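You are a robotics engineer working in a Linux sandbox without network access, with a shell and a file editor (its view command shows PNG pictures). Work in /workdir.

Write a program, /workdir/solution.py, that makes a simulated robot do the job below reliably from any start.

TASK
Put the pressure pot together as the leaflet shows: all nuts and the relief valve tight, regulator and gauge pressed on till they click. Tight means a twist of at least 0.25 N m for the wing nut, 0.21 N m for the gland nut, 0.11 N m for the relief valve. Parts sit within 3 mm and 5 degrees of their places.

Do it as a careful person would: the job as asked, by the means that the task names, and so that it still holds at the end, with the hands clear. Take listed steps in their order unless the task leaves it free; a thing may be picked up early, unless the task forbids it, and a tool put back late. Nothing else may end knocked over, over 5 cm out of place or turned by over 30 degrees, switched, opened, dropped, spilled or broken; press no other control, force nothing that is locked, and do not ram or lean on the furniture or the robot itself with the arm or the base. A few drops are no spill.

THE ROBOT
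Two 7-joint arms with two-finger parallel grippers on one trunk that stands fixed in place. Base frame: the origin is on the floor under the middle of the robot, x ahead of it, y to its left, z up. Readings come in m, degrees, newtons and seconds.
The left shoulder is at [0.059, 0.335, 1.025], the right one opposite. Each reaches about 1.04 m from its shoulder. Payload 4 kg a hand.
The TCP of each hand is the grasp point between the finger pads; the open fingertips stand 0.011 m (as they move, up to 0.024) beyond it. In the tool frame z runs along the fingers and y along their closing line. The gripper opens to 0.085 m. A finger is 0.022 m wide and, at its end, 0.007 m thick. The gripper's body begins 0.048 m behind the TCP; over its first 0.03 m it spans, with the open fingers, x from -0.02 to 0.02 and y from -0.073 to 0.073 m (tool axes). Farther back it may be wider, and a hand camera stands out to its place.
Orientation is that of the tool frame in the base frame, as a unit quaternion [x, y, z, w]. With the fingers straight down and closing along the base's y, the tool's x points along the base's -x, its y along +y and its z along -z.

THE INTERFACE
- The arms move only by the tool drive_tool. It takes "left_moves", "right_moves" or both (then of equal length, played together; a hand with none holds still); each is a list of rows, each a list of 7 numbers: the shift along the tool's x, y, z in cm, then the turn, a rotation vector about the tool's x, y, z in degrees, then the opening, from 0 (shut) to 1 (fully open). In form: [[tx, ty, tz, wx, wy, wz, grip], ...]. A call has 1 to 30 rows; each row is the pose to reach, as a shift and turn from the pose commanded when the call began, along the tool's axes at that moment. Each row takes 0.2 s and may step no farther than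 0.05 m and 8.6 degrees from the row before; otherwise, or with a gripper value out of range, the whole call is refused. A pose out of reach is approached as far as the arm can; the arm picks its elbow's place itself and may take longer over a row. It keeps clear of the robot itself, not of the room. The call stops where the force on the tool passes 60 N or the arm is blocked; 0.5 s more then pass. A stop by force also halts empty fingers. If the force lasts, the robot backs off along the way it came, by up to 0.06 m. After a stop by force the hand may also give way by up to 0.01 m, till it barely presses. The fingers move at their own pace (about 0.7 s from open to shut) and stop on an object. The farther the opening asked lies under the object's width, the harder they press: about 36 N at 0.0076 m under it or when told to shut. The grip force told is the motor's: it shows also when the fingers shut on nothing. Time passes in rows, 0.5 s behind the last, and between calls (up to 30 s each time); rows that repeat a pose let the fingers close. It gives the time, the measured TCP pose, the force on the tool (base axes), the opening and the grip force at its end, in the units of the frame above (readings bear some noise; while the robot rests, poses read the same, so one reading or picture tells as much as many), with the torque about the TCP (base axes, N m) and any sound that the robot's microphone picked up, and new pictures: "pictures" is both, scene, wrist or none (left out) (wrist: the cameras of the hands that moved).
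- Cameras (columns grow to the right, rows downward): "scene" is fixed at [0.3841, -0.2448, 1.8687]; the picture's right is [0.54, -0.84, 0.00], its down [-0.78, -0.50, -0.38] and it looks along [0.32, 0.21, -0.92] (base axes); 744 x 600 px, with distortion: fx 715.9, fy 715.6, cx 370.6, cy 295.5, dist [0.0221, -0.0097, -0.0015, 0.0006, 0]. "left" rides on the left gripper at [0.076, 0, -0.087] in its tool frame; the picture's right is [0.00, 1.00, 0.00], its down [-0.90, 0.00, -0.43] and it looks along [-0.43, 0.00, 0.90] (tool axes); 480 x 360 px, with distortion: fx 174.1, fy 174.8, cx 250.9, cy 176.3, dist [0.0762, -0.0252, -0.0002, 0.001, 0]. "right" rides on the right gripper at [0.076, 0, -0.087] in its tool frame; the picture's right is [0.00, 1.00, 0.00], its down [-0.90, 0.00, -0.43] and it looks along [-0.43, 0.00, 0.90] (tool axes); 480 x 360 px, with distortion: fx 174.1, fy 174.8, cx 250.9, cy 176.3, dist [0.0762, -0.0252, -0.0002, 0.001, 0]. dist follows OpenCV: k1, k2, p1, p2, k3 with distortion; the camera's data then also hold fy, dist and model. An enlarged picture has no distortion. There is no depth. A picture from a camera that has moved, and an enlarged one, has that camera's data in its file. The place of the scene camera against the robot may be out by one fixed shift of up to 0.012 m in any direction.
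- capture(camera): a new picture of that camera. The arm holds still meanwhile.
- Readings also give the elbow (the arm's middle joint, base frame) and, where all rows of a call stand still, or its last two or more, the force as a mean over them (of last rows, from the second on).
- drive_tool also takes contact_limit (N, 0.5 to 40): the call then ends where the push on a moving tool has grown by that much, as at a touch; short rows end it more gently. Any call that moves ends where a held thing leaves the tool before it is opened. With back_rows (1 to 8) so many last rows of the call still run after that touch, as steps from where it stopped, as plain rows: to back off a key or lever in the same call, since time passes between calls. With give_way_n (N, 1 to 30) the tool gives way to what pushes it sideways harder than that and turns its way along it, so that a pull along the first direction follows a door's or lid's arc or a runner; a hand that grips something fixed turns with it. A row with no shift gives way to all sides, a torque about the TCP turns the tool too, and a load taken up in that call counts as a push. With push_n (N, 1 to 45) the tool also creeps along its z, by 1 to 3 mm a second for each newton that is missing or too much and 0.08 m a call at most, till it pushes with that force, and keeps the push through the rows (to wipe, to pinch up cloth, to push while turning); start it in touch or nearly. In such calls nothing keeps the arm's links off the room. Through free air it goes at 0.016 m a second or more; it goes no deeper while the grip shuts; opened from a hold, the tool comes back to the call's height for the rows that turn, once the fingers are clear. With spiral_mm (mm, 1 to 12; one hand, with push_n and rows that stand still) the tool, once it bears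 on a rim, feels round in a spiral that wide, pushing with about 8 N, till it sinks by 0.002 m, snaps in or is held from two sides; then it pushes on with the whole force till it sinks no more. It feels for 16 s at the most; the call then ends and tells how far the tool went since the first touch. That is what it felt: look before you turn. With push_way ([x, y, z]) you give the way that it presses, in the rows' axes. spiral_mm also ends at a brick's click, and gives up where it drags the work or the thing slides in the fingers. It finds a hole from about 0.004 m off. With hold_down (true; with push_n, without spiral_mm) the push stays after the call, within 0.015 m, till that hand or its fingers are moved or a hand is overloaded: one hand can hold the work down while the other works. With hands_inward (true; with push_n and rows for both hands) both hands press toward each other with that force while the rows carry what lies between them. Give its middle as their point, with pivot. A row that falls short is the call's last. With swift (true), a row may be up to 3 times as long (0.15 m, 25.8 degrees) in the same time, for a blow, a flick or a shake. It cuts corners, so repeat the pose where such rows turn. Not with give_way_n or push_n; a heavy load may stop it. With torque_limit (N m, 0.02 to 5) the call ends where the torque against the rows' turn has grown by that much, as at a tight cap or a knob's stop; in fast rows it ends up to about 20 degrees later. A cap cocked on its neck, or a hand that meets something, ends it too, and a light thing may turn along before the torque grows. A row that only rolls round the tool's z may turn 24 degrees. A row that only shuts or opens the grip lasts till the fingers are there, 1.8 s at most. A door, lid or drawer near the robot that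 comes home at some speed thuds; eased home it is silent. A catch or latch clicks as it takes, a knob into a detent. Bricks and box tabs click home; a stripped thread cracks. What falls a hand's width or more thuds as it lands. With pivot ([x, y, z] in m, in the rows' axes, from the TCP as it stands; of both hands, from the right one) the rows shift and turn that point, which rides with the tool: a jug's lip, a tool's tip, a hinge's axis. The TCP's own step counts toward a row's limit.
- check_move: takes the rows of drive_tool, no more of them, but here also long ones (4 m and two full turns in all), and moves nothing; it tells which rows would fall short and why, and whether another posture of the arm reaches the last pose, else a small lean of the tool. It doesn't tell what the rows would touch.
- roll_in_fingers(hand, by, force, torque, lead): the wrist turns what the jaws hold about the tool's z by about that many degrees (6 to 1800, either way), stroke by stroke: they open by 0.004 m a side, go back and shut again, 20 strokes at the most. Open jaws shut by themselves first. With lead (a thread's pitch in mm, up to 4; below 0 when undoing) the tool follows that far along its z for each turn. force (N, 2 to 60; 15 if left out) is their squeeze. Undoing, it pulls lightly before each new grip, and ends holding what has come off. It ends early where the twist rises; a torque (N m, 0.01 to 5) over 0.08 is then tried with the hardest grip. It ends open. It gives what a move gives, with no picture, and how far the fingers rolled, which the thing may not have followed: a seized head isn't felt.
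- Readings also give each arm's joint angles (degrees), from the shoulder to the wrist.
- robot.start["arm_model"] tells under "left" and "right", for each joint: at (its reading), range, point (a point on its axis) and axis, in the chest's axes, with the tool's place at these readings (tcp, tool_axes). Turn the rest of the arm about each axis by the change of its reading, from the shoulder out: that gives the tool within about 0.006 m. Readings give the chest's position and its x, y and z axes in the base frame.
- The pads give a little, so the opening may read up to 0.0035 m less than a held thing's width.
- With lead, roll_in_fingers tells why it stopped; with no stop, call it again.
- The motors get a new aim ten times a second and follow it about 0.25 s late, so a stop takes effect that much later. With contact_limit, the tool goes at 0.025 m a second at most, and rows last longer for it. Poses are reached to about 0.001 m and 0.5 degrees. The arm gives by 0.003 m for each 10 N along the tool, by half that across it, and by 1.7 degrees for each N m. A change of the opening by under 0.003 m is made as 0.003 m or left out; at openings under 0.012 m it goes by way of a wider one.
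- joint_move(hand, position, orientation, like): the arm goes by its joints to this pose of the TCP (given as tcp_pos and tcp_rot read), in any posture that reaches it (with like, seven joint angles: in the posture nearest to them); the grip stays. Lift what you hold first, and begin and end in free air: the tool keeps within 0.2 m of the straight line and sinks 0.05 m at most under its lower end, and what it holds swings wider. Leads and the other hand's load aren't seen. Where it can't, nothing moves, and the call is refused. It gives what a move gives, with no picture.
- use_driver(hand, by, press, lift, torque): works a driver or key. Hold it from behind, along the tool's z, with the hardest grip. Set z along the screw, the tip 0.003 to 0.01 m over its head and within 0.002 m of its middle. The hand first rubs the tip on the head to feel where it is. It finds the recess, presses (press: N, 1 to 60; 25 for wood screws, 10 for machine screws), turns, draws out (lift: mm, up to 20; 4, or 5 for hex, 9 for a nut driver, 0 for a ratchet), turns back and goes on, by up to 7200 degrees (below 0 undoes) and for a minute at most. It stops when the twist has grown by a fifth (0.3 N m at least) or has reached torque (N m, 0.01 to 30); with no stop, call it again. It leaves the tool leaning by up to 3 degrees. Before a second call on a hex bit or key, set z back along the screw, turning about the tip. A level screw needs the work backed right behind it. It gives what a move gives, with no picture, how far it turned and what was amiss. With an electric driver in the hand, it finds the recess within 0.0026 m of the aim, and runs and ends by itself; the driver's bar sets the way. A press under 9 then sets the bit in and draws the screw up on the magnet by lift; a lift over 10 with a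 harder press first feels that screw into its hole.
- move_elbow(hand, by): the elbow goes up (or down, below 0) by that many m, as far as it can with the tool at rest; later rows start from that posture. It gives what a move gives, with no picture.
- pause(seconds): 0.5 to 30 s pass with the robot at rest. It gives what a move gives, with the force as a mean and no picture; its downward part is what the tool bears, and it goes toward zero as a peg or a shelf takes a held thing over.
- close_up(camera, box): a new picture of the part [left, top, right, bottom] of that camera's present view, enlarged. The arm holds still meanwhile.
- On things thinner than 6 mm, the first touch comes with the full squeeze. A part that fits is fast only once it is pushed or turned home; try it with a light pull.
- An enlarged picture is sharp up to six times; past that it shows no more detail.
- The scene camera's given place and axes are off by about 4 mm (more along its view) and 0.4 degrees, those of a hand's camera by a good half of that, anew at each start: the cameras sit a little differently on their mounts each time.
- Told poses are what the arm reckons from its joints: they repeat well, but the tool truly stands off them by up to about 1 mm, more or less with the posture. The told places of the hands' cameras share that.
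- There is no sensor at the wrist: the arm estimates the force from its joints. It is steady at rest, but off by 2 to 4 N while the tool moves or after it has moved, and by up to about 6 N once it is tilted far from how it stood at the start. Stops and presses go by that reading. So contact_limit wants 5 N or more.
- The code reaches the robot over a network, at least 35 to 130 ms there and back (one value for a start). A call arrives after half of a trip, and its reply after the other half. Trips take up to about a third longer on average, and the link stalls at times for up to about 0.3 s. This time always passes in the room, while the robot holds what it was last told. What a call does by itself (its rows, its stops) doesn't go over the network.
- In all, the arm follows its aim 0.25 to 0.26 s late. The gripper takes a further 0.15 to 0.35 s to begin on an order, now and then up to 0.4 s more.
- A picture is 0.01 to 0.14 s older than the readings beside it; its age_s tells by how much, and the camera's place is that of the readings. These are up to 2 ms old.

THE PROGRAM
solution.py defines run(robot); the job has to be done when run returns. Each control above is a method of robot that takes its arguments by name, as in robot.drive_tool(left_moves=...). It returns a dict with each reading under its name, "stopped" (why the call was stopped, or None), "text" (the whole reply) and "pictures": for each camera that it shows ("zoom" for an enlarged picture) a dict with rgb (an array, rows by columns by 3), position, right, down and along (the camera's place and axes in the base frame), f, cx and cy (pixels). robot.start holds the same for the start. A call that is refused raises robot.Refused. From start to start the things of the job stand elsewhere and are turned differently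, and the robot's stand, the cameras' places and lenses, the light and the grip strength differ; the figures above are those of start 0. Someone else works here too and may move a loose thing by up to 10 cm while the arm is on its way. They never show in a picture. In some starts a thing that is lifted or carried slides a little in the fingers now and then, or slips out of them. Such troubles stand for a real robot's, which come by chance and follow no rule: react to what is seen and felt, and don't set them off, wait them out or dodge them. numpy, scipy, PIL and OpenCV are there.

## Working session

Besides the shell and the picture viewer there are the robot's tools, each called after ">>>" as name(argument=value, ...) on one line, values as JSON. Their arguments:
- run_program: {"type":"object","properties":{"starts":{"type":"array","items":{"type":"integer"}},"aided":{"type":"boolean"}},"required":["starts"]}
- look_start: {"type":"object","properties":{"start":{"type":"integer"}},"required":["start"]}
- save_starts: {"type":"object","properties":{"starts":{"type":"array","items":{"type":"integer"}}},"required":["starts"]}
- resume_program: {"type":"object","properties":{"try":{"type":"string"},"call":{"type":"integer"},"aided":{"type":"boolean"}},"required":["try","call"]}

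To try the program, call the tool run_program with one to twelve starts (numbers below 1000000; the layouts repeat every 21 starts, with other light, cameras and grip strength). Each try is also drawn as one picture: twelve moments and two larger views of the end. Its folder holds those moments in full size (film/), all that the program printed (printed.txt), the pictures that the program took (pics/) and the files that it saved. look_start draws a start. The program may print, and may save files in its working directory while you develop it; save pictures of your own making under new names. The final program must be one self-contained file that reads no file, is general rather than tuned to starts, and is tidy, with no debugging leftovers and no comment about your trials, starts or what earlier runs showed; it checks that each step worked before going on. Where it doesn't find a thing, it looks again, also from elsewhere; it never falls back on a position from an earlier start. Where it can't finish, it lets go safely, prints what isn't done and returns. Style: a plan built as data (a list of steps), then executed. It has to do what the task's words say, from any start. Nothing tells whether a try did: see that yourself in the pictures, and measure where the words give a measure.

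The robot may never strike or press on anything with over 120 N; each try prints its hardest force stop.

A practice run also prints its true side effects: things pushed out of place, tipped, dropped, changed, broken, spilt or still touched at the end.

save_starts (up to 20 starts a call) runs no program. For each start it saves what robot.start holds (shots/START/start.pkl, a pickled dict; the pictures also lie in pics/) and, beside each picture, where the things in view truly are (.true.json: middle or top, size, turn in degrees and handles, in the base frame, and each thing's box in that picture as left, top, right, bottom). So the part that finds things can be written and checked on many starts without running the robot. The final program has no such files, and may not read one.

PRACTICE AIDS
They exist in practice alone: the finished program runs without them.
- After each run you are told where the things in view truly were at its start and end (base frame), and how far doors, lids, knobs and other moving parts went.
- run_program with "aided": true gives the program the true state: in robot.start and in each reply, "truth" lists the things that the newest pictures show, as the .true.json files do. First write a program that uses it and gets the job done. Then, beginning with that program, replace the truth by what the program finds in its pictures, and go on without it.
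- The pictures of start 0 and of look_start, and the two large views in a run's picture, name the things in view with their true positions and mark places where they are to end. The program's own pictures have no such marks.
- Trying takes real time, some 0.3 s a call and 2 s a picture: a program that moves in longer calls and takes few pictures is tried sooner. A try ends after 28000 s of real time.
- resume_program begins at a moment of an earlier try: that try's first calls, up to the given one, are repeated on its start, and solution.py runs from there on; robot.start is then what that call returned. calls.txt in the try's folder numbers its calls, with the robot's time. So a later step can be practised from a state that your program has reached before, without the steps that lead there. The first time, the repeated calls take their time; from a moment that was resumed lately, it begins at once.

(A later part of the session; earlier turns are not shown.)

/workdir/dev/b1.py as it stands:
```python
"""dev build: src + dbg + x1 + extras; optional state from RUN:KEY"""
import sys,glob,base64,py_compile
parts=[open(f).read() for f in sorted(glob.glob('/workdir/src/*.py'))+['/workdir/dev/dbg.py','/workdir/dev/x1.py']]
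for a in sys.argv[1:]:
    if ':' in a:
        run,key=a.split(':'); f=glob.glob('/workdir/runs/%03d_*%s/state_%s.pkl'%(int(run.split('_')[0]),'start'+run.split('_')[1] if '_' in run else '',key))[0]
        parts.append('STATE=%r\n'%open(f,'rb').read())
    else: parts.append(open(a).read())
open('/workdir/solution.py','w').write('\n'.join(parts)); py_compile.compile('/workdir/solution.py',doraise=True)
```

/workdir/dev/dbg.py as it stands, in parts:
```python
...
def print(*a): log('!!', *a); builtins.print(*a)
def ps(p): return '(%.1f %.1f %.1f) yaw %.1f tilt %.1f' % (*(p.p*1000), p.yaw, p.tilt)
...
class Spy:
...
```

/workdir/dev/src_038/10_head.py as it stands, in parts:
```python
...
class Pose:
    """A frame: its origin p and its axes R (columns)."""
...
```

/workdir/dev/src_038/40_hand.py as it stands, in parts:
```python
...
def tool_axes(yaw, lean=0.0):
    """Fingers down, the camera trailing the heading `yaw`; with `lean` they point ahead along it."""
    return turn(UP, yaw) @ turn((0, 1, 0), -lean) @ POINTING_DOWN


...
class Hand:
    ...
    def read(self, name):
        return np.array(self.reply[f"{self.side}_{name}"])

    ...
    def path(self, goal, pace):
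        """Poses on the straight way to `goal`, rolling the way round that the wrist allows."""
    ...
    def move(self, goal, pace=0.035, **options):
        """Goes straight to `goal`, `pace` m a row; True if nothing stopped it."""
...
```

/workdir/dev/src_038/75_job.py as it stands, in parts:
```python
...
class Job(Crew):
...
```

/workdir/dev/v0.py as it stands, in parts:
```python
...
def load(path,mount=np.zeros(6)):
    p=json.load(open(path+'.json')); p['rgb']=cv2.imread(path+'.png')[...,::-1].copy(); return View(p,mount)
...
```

```bash
cd /workdir; awk '/> pick tube/{f=1} f' runs/038_start154/log.txt | head -40 | sed 's/hand out of reach, approached as far as the arm can//' | cut -c1-220; python3 - <<'E'
import pickle
s=pickle.load(open('shots/0/start.pkl','rb'))
for side in ('left','right'):
    for j in s['arm_model'][side]['joints'] if 'joints' in s['arm_model'][side] else s['arm_model'][side].items(): print(side,j)
E
```

```text
> pick tube
  #719 t1445 r n1  (521.1 -67.5 925.2) yaw127.3 ln0.3 F 1 -0 -0 Mz 0.13 gap46.0/0 q79,-80 
  #720 t1448 r n13  (360.2 -430.3 1030.3) yaw-179.8 ln0.3 F 2 0 1 Mz 0.18 gap46.0/0 q107,20 
  #721 t1450 l n9  (610.0 431.9 947.5) yaw-164.8 ln0.3 F 0 0 1 Mz 0.10 gap25.6/0 q71,-44 
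  scan 0.83
  fit157 locate tube (613.0 431.5 749.0) yaw -0.0 tilt 0.0 q0.82 d+0.4+0.1+1.0 TRUE-0.0-0.5-1.0 y-0 t0
  #724 t1453 l n1  (612.6 431.6 933.8) yaw-164.8 ln0.3 F 1 -1 0 Mz 0.06 gap25.6/0 q72,-45 
  scan 0.84
  fit158 locate tube (612.8 431.3 748.6) yaw -0.0 tilt 0.0 q0.81 d-0.3+0.0-0.4 TRUE+0.2-0.3-0.6 y-0 t0
  fit159 settle tube (612.9 431.4 748.8) yaw -0.0 tilt 0.0 q0.82 d+0.1+0.1+0.2 TRUE+0.1-0.4-0.8 y-0 t0
  fit160 settle tube (612.5 431.3 748.1) yaw -0.0 tilt 0.0 q0.81 d-0.4-0.1+0.1 TRUE+0.5-0.3-0.1 y-0 t0
  #727 t1456 l n1 con=7 (611.9 431.4 902.9) yaw-164.8 ln0.3 F -1 -1 3 Mz 0.07 gap25.6/0 q76,-46 
  #728 t1458 l n1  (611.8 431.4 902.9) yaw-164.8 ln0.3 F -1 -1 4 Mz 0.07 gap12.0/35 q76,-46 
  tries 0.76 0.77 0.76
  fit161 check_load tube (612.5 431.6 748.1) yaw -0.0 tilt 0.0 q0.77 d+0.3-0.5+0.0 TRUE+0.5-0.6-0.1 y-0 t0
  #731 t1460 l n2  (611.6 431.1 917.9) yaw-164.8 ln0.2 F -1 -1 0 Mz 0.01 gap12.0/35 q74,-46 
> line_up left tube
> carry left 
  #732 t1464 l n17  (676.6 151.5 968.6) yaw143.2 ln0.6 F -1 -1 1 Mz -0.01 gap12.0/35 q44,-4 left : row 16 (row 16: joint 1 at its end (1 is at the shoulder); short by 0.008 m and 0.0 degrees)
RESULT 9 tube FAIL row 1 steps farther than a row can; nothing moved 15 calls 23s Traceback (most recent call last):
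  File "solution.py", line 2156, in run
    try: job.do(step); log('RESULT',i,step.kind,'ok','%d calls %.0fs'%(robot.n-n,time.time()-t))
         ~~~~~~^^^^^^
  File "solution.py", line 1961, in do
    self.persist(lambda: getattr(self, step.way)(work))
    ~~~~~~~~~~~~^^^^^^^^^^^^^^^^^^^^^^^^^^^^^^^^^^^^^^^
  File "solution.py", line 1532, in persist
    return action()
  File "solution.py", line 1961, in <lambda>
    self.persist(lambda: getattr(self, step.way)(work))
                         ~~~~~~~~~~~~~~~~~~~~~~~^^^^^^
  File "solution.py", line 1841, in set_down
    self.lay_on(work, 3 * MM)
    ~~~~~~~~~~~^^^^^^^^^^^^^^
  File "solution.py", line 1825, in lay_on
    self.put_on(work, beyond)
    ~~~~~~~~~~~^^^^^^^^^^^^^^
  File "solution.py", line 1762, in put_on
    goal = self.lower(hand, self.line_up(hand, step), rise, short, beyond, np.clip((rise - short) / 2, 1.7 * MM, 4 * MM))
                            ~~~~~~~~~~~~^^^^^^^^^^^^
left ('at', [-12.2, 24.23, -38.95, 82.7, 15.27, 78.39, 152.63])
left ('range', [[-175.0, 175.0], [-126.0, 126.0], [-175.0, 175.0], [2.0, 145.0], [-175.0, 175.0], [-117.0, 117.0], [-175.0, 175.0]])
left ('point', [[0.06, 0.33, -0.1284], [0.0589, 0.3353, 0.0], [0.1419, 0.3597, 0.1919], [0.2237, 0.3724, 0.3854], [0.4026, 0.273, 0.3452], [0.4947, 0.2252, 0.3239], [0.4948, 0.225, 0.1565]])
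left ('axis', [[0.0, 0.0, -1.0], [-0.2114, 0.9774, 0.0], [0.4011, 0.0867, 0.9119], [0.396, 0.8813, -0.258], [0.8703, -0.4498, -0.2007], [0.4592, 0.8884, 0.0001], [0.0006, -0.0003, -1.0]])
left ('slides', [False, False, False, False, False, False, False])
left ('tcp', [0.4948, 0.2249, 0.0144])
left ('tool_axes', [[-1.0, -0.0006, -0.0006], [-0.0006, 1.0, -0.0003], [0.0006, -0.0003, -1.0]])
right ('at', [-11.83, 16.87, -48.18, 80.37, 12.47, 88.2, 144.53])
right ('range', [[-175.0, 175.0], [-126.0, 126.0], [-175.0, 175.0], [2.0, 145.0], [-175.0, 175.0], [-117.0, 117.0], [-175.0, 175.0]])
right ('point', [[0.06, -0.33, -0.1284], [0.0589, -0.3353, 0.0], [0.1173, -0.354, 0.2013], [0.1735, -0.3614, 0.404], [0.3396, -0.2354, 0.399], [0.4257, -0.1738, 0.3958], [0.4257, -0.1736, 0.2283]])
right ('axis', [[0.0, 0.0, 1.0], [0.2051, 0.9787, 0.0], [-0.284, 0.0595, -0.957], [-0.5613, 0.7988, 0.2162], [-0.8139, -0.5802, 0.0306], [-0.5805, 0.8143, 0.0003], [-0.0005, -0.0007, 1.0]])
right ('slides', [False, False, False, False, False, False, False])
right ('tcp', [0.4257, -0.1734, 0.0863])
right ('tool_axes', [[-1.0, -0.0002, -0.0005], [-0.0002, 1.0, 0.0008], [0.0005, 0.0007, -1.0]])
```

```bash
cd /workdir; for r in runs/03[4-8]_*; do n=$(grep -c "joint 1 at\|joint 1,\|joint 3 at\|, 3 at\|joint 5\|, 5 at" $r/log.txt); [ "$n" != 0 ] && echo "$r $n $(grep -m1 -n 'joint 1 at\|joint 1,\|joint 3 at\|, 3 at\|joint 5\|, 5 at' $r/log.txt | cut -c1-100)"; done; head -c 600 runs/038_start146/calls.txt; echo; sed -n '179,186p' runs/038_start146/calls.txt | cut -c1-200; grep -h -o "joint [0-9, ]* at its end\|would meet the [a-z ]*" runs/03[4-8]_*/log.txt | sort | uniq -c; grep " l n" runs/038_start146/log.txt | awk '/#17[79]/{exit} 1' | cut -c1-100 | tail -42
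```

```text
runs/038_start146 63 47:  #48 t92 l n15  (540.2 56.3 956.7) yaw151.5 ln0.1 F -0 -0 1 Mz -0.23 gap85.3/0 q72,-40 left hand
runs/038_start154 96 496:  #473 t1018 l n14  (532.8 50.2 932.9) yaw149.6 ln0.2 F 0 1 1 Mz 0.00 gap85.1/0 q76,-41 left han
1 4.8 s drive_tool
2 7.0 s drive_tool
3 8.0 s pause
4 8.1 s close_up
5 10.4 s close_up
6 12.2 s close_up
7 14.1 s close_up
8 16.8 s close_up
9 24.4 s drive_tool
10 26.6 s drive_tool
11 27.7 s pause
12 27.8 s close_up
13 30.6 s close_up
14 33.2 s close_up
15 34.9 s close_up
16 37.4 s close_up
17 42.4 s drive_tool
18 44.9 s drive_tool
19 46.0 s pause
20 46.1 s close_up
21 50.7 s drive_tool
22 51.4 s drive_tool
23 52.5 s pause
24 52.6 s close_up
25 55.4 s drive_tool
26 60.0 s drive_tool
27 61.1 s pause
28 61.9 s drive_tool
29 62.9 s pause
30 63.9 s drive_tool
31 65.9 s drive_tool
32 67.0 s pause

179 290.0 s drive_tool
180 291.1 s pause
181 291.1 s close_up
182 305.1 s drive_tool
183 306.2 s pause
184 306.2 s close_up
185 307.4 s drive_tool
186 308.5 s pause
    158 joint 1 at its end
      1 joint 1, 6 at its end
      8 joint 4 at its end
      6 joint 4, 6 at its end
      2 joint 6 at its end
      2 would meet the other arm
  #1 t5 l n21  (509.7 244.7 1057.5) yaw138.6 ln19.6 F -1 0 1 Mz -0.13 gap85.3/0 q101,10 
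  #2 t7 l n8  (519.0 239.7 1058.5) yaw-180.0 ln25.4 F -1 0 0 Mz -0.08 gap85.3/0 q105,-28 
  #17 t42 l n9  (359.8 430.8 1029.9) yaw179.9 ln0.5 F 1 -1 2 Mz -0.08 gap85.3/0 q108,20 
  #48 t92 l n15  (540.2 56.3 956.7) yaw151.5 ln0.1 F -0 -0 1 Mz -0.23 gap85.3/0 q72,-40 left hand ou
  #51 t94 l n14  (541.2 55.6 955.2) yaw154.3 ln0.3 F -0 -2 1 Mz -0.24 gap85.3/0 q72,-43 left hand ou
  #54 t96 l n5  (541.6 54.2 954.0) yaw154.3 ln0.3 F 1 -2 2 Mz -0.23 gap85.3/0 q72,-44 left hand out 
  #57 t98 l n15  (543.0 52.9 951.7) yaw150.6 ln0.6 F -0 -1 1 Mz -0.07 gap85.3/0 q72,-39 left hand ou
  #60 t106 l n13  (360.0 430.4 1030.5) yaw179.8 ln0.2 F 1 -1 1 Mz -0.20 gap85.3/0 q108,-46 
  #164 t271 l n14  (761.3 266.0 947.5) yaw176.2 ln10.0 F -1 0 1 Mz 0.00 gap36.3/0 q43,-24 
  #165 t272 l n5  (761.5 266.7 832.7) yaw176.2 ln10.0 F -1 0 1 Mz -0.10 gap36.3/0 q54,-31 
  #168 t277 l n1  (756.7 263.9 806.9) yaw176.2 ln10.0 F 0 -2 1 Mz -0.08 gap36.3/0 q57,-33 
  #171 t280 l n1 con=7 (757.2 264.7 773.8) yaw175.7 ln10.0 F -1 -1 2 Mz -0.14 gap36.3/0 q58,-34 
  #172 t282 l n1  (757.2 264.2 774.1) yaw175.6 ln10.0 F -1 -2 3 Mz -0.11 gap25.2/38 q58,-34 
  #175 t284 l n2  (757.1 264.9 788.7) yaw175.9 ln10.1 F 0 -0 -6 Mz -0.20 gap25.2/38 q58,-34 
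  #176 t286 l n5  (747.2 181.5 818.7) yaw174.4 ln10.1 F -0 -0 1 Mz -0.02 gap36.7/0 q56,-38 
```

```bash
cd /workdir; cat > /tmp/x.py <<'E'
def run(robot):
    robot=Spy(robot); job=Job(robot); h=job.hands['left']
    def q(): builtins.print(ps(h.pose), h.read('joint angles'), h.read('elbow'), job.hands['right'].read('joint angles'))
    q()
    goal=Pose((0.575,-0.015,0.946),tool_axes(146))
    for p in h.path(goal,0.04)[1::3]:
        h.move(p); q()
    builtins.print(h.reply['text'][:600])
    for by in (-0.05,-0.05,0.1,0.1):
        h.reply=robot.move_elbow(hand='left',by=by); q(); builtins.print(h.reply['text'][:200])
E
python3 dev/b1.py /tmp/x.py
```

```text
(no output)
```

>>> resume_program(try="038_start146", call=47)

```text
start 146: the program ran to its end; ended at 104 s after 15 calls; force stops 0; side effects: none; picture: runs/039_start146/film.png
truly, at the start (base frame, m): pressure pot middle [0.695, -0.003, 0.803], turned -82.0 degrees; pot liner middle [0.818, -0.215, 0.787], turned -93.0 degrees; lid gasket middle [0.817, -0.414, 0.754], turned -78.0 degrees; pot lid middle [0.762, 0.263, 0.757], turned -79.0 degrees; pick-up tube middle [0.585, 0.429, 0.824], turned -88.0 degrees; clamp washer middle [0.551, -0.207, 0.758], turned -88.0 degrees; clamp washer middle [0.554, -0.272, 0.758], turned -88.0 degrees; clamp washer middle [0.556, -0.337, 0.758], turned -88.0 degrees; wing nut middle [0.606, -0.205, 0.758], turned -88.0 degrees; wing nut middle [0.609, -0.27, 0.758], turned -88.0 degrees; wing nut middle [0.611, -0.335, 0.758], turned -88.0 degrees; gland nut middle [0.587, 0.366, 0.756], turned -88.0 degrees; relief valve middle [0.589, 0.314, 0.766], turned -88.0 degrees; air regulator middle [0.59, 0.265, 0.777], turned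 -88.0 degrees; air gauge middle [0.592, 0.199, 0.766], turned -88.0 degrees; fittings block middle [0.589, 0.309, 0.762], turned -88.0 degrees
truly, at the end (base frame, m): pressure pot middle [0.575, -0.017, 0.803], turned -82.0 degrees; pot liner middle [0.818, -0.215, 0.787], turned -93.0 degrees; lid gasket middle [0.817, -0.414, 0.754], turned -78.0 degrees; pot lid middle [0.762, 0.263, 0.757], turned -79.0 degrees; pick-up tube middle [0.585, 0.429, 0.824], turned -88.0 degrees; clamp washer middle [0.551, -0.207, 0.758], turned -88.0 degrees; clamp washer middle [0.554, -0.272, 0.758], turned -88.0 degrees; clamp washer middle [0.556, -0.337, 0.758], turned -88.0 degrees; wing nut middle [0.606, -0.205, 0.758], turned -88.0 degrees; wing nut middle [0.609, -0.27, 0.758], turned -88.0 degrees; wing nut middle [0.611, -0.335, 0.758], turned -88.0 degrees; gland nut middle [0.587, 0.366, 0.756], turned -88.0 degrees; relief valve middle [0.589, 0.314, 0.766], turned -88.0 degrees; air regulator middle [0.59, 0.265, 0.777], turned -88.0 degrees; air gauge middle [0.592, 0.199, 0.766], turned -88.0 degrees; fittings block middle [0.589, 0.309, 0.762], turned -88.0 degrees
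.5   3.2 -14.2 106.4   0.6  70.5  17.9]
(476.7 190.2 984.7) yaw -18.1 tilt 179.9 [160.3 -28.3 126.4  93.6  24.   70.4 -20.8] [0.2488 0.381  1.398 ] [-32.5   3.2 -14.2 106.4   0.6  70.5  17.9]
(526.9 88.3 966.2) yaw -25.7 tilt 179.6 [175.3 -43.1 122.5  77.6  35.7  78.2 -26.7] [0.344 0.338 1.336] [-32.5   3.2 -14.2 106.4   0.6  70.5  17.9]
(541.6 57.3 960.0) yaw -28.5 tilt 179.8 [175.5 -60.3  95.2  71.8  60.4  94.6 -38.5] [0.4219 0.3461 1.239 ] [-32.5   3.2 -14.2 106.4   0.6  70.5  17.9]
t: 100.2
left_tcp_pos: [0.5416, 0.0573, 0.96]
left_tcp_rot: [0.969, -0.246, 0.001, -0.001]
left_contact_force: [-0.2, -1.1, 0.3]
left_mean force: [-0.08, -1.14, 0.32]
left_moment: [0.0, 0.09, -0.12]
left_finger_gap: 0.0853
left_grasp_force: 0.0
left_joint angles: [175.5, -60.3, 95.2, 71.8, 60.4, 94.6, -38.5]
left_elbow: [0.4219, 0.3461, 1.239]
right_tcp_pos: [0.3601, -0.4304, 1.0305]
right_tcp_rot: [1.0, -0.001, 0.001, -0.002]
right_contact_force: [-0.1, 1.3, 0.0]
right_mean force: [-0.16, 1.25, 0.02]
right_moment: [-0.27, 0.1, 0.08]
right_finger_gap: 0.0853
right_grasp_force: 0.0
right_joint 
(541.4 57.4 959.7) yaw -28.5 tilt 179.8 [175.4 -63.5  89.6  71.9  64.9  98.2 -40.7] [0.4341 0.3482 1.218 ] [-32.5   3.2 -14.2 106.4   0.6  70.5  17.9]
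t: 101.2
left_tcp_pos: [0.5414, 0.0574, 0.9597]
left_tcp_rot: [0.969, -0.246, 0.001, -0.001]
left_contact_force: [0.2, -1.1, 0.2]
left_moment: [0.03, 0.06, -0.12]
left_finger_gap: 0.0853
left_grasp_fo
(541.5 57.4 960.0) yaw -28.5 tilt 179.8 [175.4 -63.5  89.7  71.8  64.9  98.2 -40.7] [0.4329 0.3479 1.2179] [-32.5   3.2 -14.2 106.4   0.6  70.5  17.9]
t: 102.1
left_tcp_pos: [0.5415, 0.0574, 0.96]
left_tcp_rot: [0.969, -0.246, 0.001, -0.001]
left_contact_force: [0.3, -1.1, 0.2]
left_moment: [0.04, 0.06, -0.1]
left_finger_gap: 0.0853
left_grasp_force
(541.7 57.5 960.0) yaw -28.5 tilt 179.8 [175.4 -60.3  95.1  71.8  60.4  94.6 -38.6] [0.4223 0.3472 1.2392] [-32.5   3.2 -14.2 106.4   0.6  70.5  17.9]
t: 103.2
left_tcp_pos: [0.5417, 0.0575, 0.96]
left_tcp_rot: [0.969, -0.246, 0.001, -0.001]
left_contact_force: [-0.8, -1.1, 0.0]
left_moment: [0.01, -0.18, -0.06]
left_finger_gap: 0.0853
left_grasp_fo
(541.6 57.4 959.9) yaw -28.5 tilt 179.8 [175.4 -60.4  95.1  71.8  60.5  94.6 -38.6] [0.422  0.3471 1.2379] [-32.5   3.2 -14.2 106.4   0.6  70.5  17.9]
t: 104.0
left_tcp_pos: [0.5416, 0.0574, 0.9599]
left_tcp_rot: [0.969, -0.246, 0.001, -0.001]
left_contact_force: [-0.8, -1.1, 0.1]
left_moment: [0.02, -0.16, -0.07]
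left_finger_gap: 0.0853
left_grasp_
```

>>> save_starts(starts=[146,154])

```text
shots/146: start.pkl, pics/000_scene.true.json, pics/000_right.true.json, pics/000_left.true.json
shots/154: start.pkl, pics/000_scene.true.json, pics/000_right.true.json, pics/000_left.true.json
```

```bash
cd /workdir; ls; wc -l src/*; ls runs | tail -20
```

```text
__pycache__
dev
pics
runs
shots
solution.py
src
start0
    94 src/10_head.py
   161 src/20_shapes.py
   277 src/30_vision.py
   245 src/40_hand.py
    70 src/50_plan.py
   330 src/60_bench.py
   312 src/70_crew.py
   468 src/75_job.py
    13 src/80_run.py
  1970 total
035_start143
035_start144
035_start145
036_start135
036_start139
036_start140
037_start134
038_start146
038_start147
038_start148
038_start149
038_start150
038_start151
038_start152
038_start153
038_start154
038_start155
038_start156
038_start157
039_start146
```

```bash
cd /workdir; cat src/10_head.py src/40_hand.py
```

```text
"""Puts the pressure pot together as its leaflet shows."""
import re
from contextlib import suppress
from dataclasses import dataclass, field
from functools import lru_cache
from itertools import product

import cv2
import numpy as np
from scipy.ndimage import gaussian_filter1d, map_coordinates
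from scipy.spatial.transform import Rotation

MM = 0.001
UP = np.array([0.0, 0.0, 1.0])
BALL = np.vstack([np.eye(3), -np.eye(3)])
BENCH = 0.74


# ---------------------------------------------------------------- poses

def unit(v):
    v = np.asarray(v, float)
    return v / np.maximum(np.linalg.norm(v, axis=-1, keepdims=True), 1e-12)


def turn(axis, degrees):
    return Rotation.from_rotvec(np.asarray(axis, float) * degrees, degrees=True).as_matrix()


def heading(v):
    return float(np.degrees(np.arctan2(v[1], v[0])))


def toward(degrees):
    return np.array([np.cos(np.radians(degrees)), np.sin(np.radians(degrees)), 0.0])


def wrap(degrees, period=360.0):
    return (degrees + period / 2) % period - period / 2


def flat(v):
    """The length of a vector as seen from above."""
    return float(np.hypot(v[0], v[1]))


def degrees_between(a, b):
    return float(np.degrees(np.arccos(np.clip(np.dot(a, b), -1, 1))))


class Pose:
    """A frame: its origin p and its axes R (columns)."""

    def __init__(self, p=(0, 0, 0), R=None):
        self.p = np.array(p, float)
        self.R = np.eye(3) if R is None else np.array(R, float)

    @staticmethod
    def upright(p, yaw=0.0):
        return Pose(p, turn(UP, yaw))

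    def __matmul__(self, other):
        return Pose(self(other.p), self.R @ other.R)

    def __call__(self, points):
        return np.asarray(points, float) @ self.R.T + self.p

    def inverse(self):
        return Pose(-self.R.T @ self.p, self.R.T)

    def shifted(self, by):
        return Pose(self.p + by, self.R)

    def at_height(self, z):
        return Pose([*self.p[:2], z], self.R)

    def turned(self, R):
        return Pose(self.p, R @ self.R)

    def swung(self, R, about):
        return Pose(R @ (self.p - about) + about, R @ self.R)

    def spun(self, degrees):
        """Turned about its own z."""
        return Pose(self.p, self.R @ turn(UP, degrees))

    @property
    def yaw(self):
        return heading(self.R[:, 0])

    @property
    def tilt(self):
        return degrees_between(self.R[:, 2], UP)


# ---------------------------------------------------------------- the hands

SHOULDERS = {"left": np.array([0.059, 0.335, 1.025]), "right": np.array([0.059, -0.335, 1.025])}
WRIST, ARM = 0.3095, 0.733            # from the TCP back to the wrist; from the shoulder to the wrist at most
BEND = 120                            # degrees: how far the wrist bends
FULL = 0.085
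POINTING_DOWN = np.diag([-1.0, 1.0, -1.0])
FINGERTIPS = np.array([0.011, 0.0075, 0.0])      # a corner of the shut fingers' tips
AROUND = np.array([toward(a) for a in range(0, 360, 30)])
CAMERA = Pose((0.076, 0, -0.087), [[0, -0.902, -0.431], [1, 0, 0], [0, -0.431, 0.902]])


def tool_axes(yaw, lean=0.0):
    """Fingers down, the camera trailing the heading `yaw`; with `lean` they point ahead along it."""
    return turn(UP, yaw) @ turn((0, 1, 0), -lean) @ POINTING_DOWN


def tip_length(gap):
    """How far the fingertips stand beyond the TCP."""
    return np.sqrt(0.0568 ** 2 - (gap / 2 - 0.00535) ** 2) - 0.032


def hand_boxes(gap):
    """The hand as boxes (low corner, high corner) in the tool's frame."""
    g, t = gap / 2 / MM, tip_length(gap) / MM
    wide = 66 + g / 4.5
    side = [(-11, g, t - 38, 11, g + 7.5, t), (-11, g, t - 40, 11, g + 14, t - 6),
            (-15, g, t - 56, 15, g + 31, t - 40), (-19, 0, t - 72, 19, (g + 31 + wide) / 2, t - 56),
            (-20, 0, -95, 20, wide, t - 72)]
    boxes = side + [(x0, -y1, z0, x1, -y0, z1) for x0, y0, z0, x1, y1, z1 in side]
    boxes += [(-38, -38, -260, 38, 38, -99), (-55, -17, -122, -30, 17, -82), (64, -15, -117, 99, 15, -82),
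              (35, -47, -175, 80, 47, -130)]
    return np.array(boxes).reshape(-1, 2, 3) * MM


@lru_cache
def hand_points(gap):
    """Points all over the hand, in the tool's frame."""
    points = []
    for low, high in hand_boxes(gap):
        pitch = 0.007 if high[2] > -0.09 else 0.016
        grid = np.stack(np.meshgrid(*[np.linspace(a, b, 2 + int((b - a) / pitch)) for a, b in zip(low, high)]), -1)
        grid = grid.reshape(-1, 3)
        points.append(grid[np.any(np.isclose(grid, low) | np.isclose(grid, high), 1)])
    return np.vstack(points)


def behind_boxes(boxes, points, eye):
    ray = eye - points
    ray = np.where(np.abs(ray) < 1e-9, 1e-9, ray)
    a, b = (boxes[:, None, 0] - points) / ray, (boxes[:, None, 1] - points) / ray
    return np.any(np.maximum(np.minimum(a, b).max(2), 0) < np.minimum(np.maximum(a, b).min(2), 1), 0)


def reach_left(side, tool):
    """How much farther the arm could stretch at this pose; less where the wrist is bent hard or near the other arm."""
    wrist, shoulder = tool((0, 0, -WRIST)), SHOULDERS[side]
    left = ARM - np.linalg.norm(wrist - shoulder)
    bend = degrees_between(unit(wrist - shoulder), tool.R[:, 2]) - 60 * np.sqrt(max(left, 0))
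    return min(left, 5 * (BEND - bend) * MM, np.sign(shoulder[1]) * wrist[1] + 0.26)


def swing_and_twist(R):
    """Splits tool axes into a lean (rotation vector) and the heading before it."""
    axis = np.cross(-UP, R[:, 2])
    swing = unit(axis) * np.arctan2(np.linalg.norm(axis), -R[2, 2])
    return swing, heading(-(Rotation.from_rotvec(-swing).as_matrix() @ R)[:, 0])


def bearing(side, point):
    return heading(point - SHOULDERS[side])


def spin(side, tool):
    """The wrist's roll, 0 to 360. Its last joint ends near 0, where the camera faces the shoulder."""
    return (swing_and_twist(tool.R)[1] - bearing(side, tool((0, 0, -WRIST)))) % 360


def spin_left(side, tool):
    """How far the wrist could roll on, the shorter way, in degrees."""
    return 152 - abs(spin(side, tool) - 180)


def outline(shape, pose, margin=0.0):
    """Points round a part, for a picture to take in."""
    return pose(np.vstack([AROUND * (r + margin) + [x, y, z] for x, y, r, z0, z1 in shape.solids for z in (z0, z1)]))


class Trouble(Exception):
    """A step didn't go as it should."""


@dataclass
class Load:
    part: "Part"
    pose: Pose           # in the tool's frame
    gap: float           # of the fingers as they took it
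    quality: float = 0   # of its last sighting in the fingers


class Hand:
    def __init__(self, robot, side):
        self.robot, self.side = robot, side
        self.reply = robot.start
        self.opening = FULL
        self.aim, self.landings = self.pose, 3      # where the present command brings the tool
        self.at_rest, self.landed = True, False
        self.lens = robot.start["pictures"][side]
        self.camera = self.pose.inverse() @ place_of_camera(self.lens)
        self.mount = np.zeros(6)
        self.load = None

    def read(self, name):
        return np.array(self.reply[f"{self.side}_{name}"])

    @property
    def pose(self):
        return Pose(self.read("tcp_pos"), Rotation.from_quat(self.read("tcp_rot")).as_matrix())

    @property
    def gap(self):
        return float(self.read("finger_gap"))

    @property
    def heard_click(self):
        return bool(re.search(r"heard:.*(snap|click)", self.reply["text"]))

    @property
    def lost_load(self):
        return self.load is not None and self.gap < self.opening + 0.8 * MM

    def drive(self, poses, held=False, **options):
        """One call through these poses of the tool; True if nothing stopped it. A tool that is `held`
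        by the work stands off its command, so its readings then say nothing about that."""
        rows = [[*(100 * step.p), *Rotation.from_matrix(step.R).as_rotvec(degrees=True), self.opening / FULL]
                for step in (self.aim.inverse() @ pose for pose in poses)]
        try:
            self.reply = self.robot.drive_tool(**{f"{self.side}_moves": np.array(rows).tolist()}, **options)
        except self.robot.Refused as refusal:
            raise Trouble(f"a move was refused: {refusal}") from refusal
        going = not self.reply["stopped"]
        self.at_rest, self.landed = False, going and not held
        self.aim, self.landings = (poses[-1], self.landings) if going else (self.pose, 0)
        if self.landed and self.astray:
            self.rest()
        return going

    @property
    def astray(self):
        off = self.aim.inverse() @ self.pose
        return np.linalg.norm(off.p) > 1.6 * MM or Rotation.from_matrix(off.R).magnitude() > 0.012

    def rest(self):
        """Lets the arm come to rest, and learns from where it lands what its command amounts to."""
        if not self.at_rest:
            self.reply, self.at_rest = self.robot.pause(seconds=0.5), True
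            if self.landed:
                self.landings = 1 if self.astray else min(self.landings + 1, 4)
                off = self.aim.inverse() @ self.pose
                self.aim @= Pose(off.p / self.landings,
                                 Rotation.from_rotvec(Rotation.from_matrix(off.R).as_rotvec() / self.landings).as_matrix())

    def path(self, goal, pace):
        """Poses on the straight way to `goal`, rolling the way round that the wrist allows."""
        start = self.aim
        (swing0, yaw0), (swing1, yaw1) = swing_and_twist(start.R), swing_and_twist(goal.R)
        spin0 = 180 + self.read("joint angles")[6] * (1 if self.side == "right" else -1)
        spin0 += wrap(spin(self.side, start) - spin0)
        roll = wrap(yaw1 - yaw0)
        if abs(roll) > 12:
            roll += 360 * round((spin(self.side, goal) - spin0 - roll) / 360)
        angle = abs(roll) + np.degrees(np.linalg.norm(swing1 - swing0))
        rows = max(np.linalg.norm(goal.p - start.p) / pace, angle / 8)
        t = np.linspace(0, 1, int(np.ceil(max(rows, 1))) + 1)[1:]
        if rows > 2:
            t = np.r_[t[0] / 3, t[:-1], 1 - t[0] / 3, 1]
        return [Pose(start.p + s * (goal.p - start.p),
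                     Rotation.from_rotvec(swing0 + s * (swing1 - swing0)).as_matrix() @ tool_axes(yaw0 + s * roll))
                for s in t]

    def move(self, goal, pace=0.035, **options):
        """Goes straight to `goal`, `pace` m a row; True if nothing stopped it."""
        for _ in range(6):
            poses = self.path(goal, pace)
            going = self.drive(poses[:21], **options)
            if len(poses) <= 21 or not going:
                return going
        return False

    def go(self, goal, pace=0.035):
        """A move through free air."""
        if not self.move(goal, pace):
            self.check_hold()
            raise Trouble("the hand was stopped on its way")

    def check_hold(self):
        if self.lost_load:
            raise Trouble(f"the {self.load.part.kind} slipped out of the fingers")

    def shift(self, by, **options):
        return self.move(self.aim.shifted(by), **options)

    def set_fingers(self, opening):
        self.opening = min(opening, FULL)
        self.drive([self.aim], held=True)

    def touch(self, goal, force=7):
        """Feels its way to `goal`, and eases off where something holds it up."""
        if self.drive(self.path(goal, 0.035), held=True, contact_limit=force) and self.pose.p[2] > goal.p[2] + 1.5 * MM:
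            self.drive([goal.at_height(self.pose.p[2] - 0.5 * MM)], held=True)

    def twist(self, axis, degrees, pitch=0.0, **options):
        """Turns clockwise about an upright axis, sinking along a thread of that pitch. Gives how far it came."""
        start = self.aim
        poses = [start.swung(turn(UP, -angle), axis).shifted(-UP * pitch * angle / 360)
                 for angle in np.linspace(0, degrees, int(np.ceil(abs(degrees) / 8)) + 1)[1:]]
        return degrees if self.drive(poses, held=True, **options) else (start.yaw - self.aim.yaw + 20) % 360 - 20

    def cover(self, with_load):
        """A test for what the fingers and their load now hide."""
        back, load = self.pose.inverse(), self.load if with_load else None
        boxes = hand_boxes(self.gap)[:10] + np.array([-1, 1])[:, None] * 1.2 * MM

        def hidden(points, eye):
            points, eye = back(points), back(eye)
            covered = behind_boxes(boxes, points, eye)
            if load:
                inside = load.pose.inverse()
                covered |= behind(load.part.shape.solids, inside(points), inside(eye), 1.5 * MM)
            return covered
        return hidden

    def look(self, points, others, past_load=True):
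        """An enlarged picture that takes in these points. `others` tests for what other things hide."""
        self.rest()
        camera, fingers = self.pose @ self.camera, self.cover(past_load)
        q = camera.inverse()(points)
        size = np.array(self.lens["rgb"].shape[1::-1])
        uv = np.clip(q[:, :2] / np.maximum(q[:, 2:], 0.01) * self.lens["f"] + [self.lens["cx"], self.lens["cy"]], 0, size)
        half = size / 2 * np.clip(np.max((np.ptp(uv, axis=0) + 12) / size), 1 / 6, 0.98)
        middle = np.clip((uv.min(0) + uv.max(0)) / 2, half, size - half)
        box = [int(round(c)) for c in (*(middle - half), *(middle + half))]
        picture = self.robot.close_up(camera=self.side, box=box)["pictures"]["zoom"]
        return View(picture, camera, self.mount, lambda at, eye: fingers(at, eye) | others(at, eye))
```

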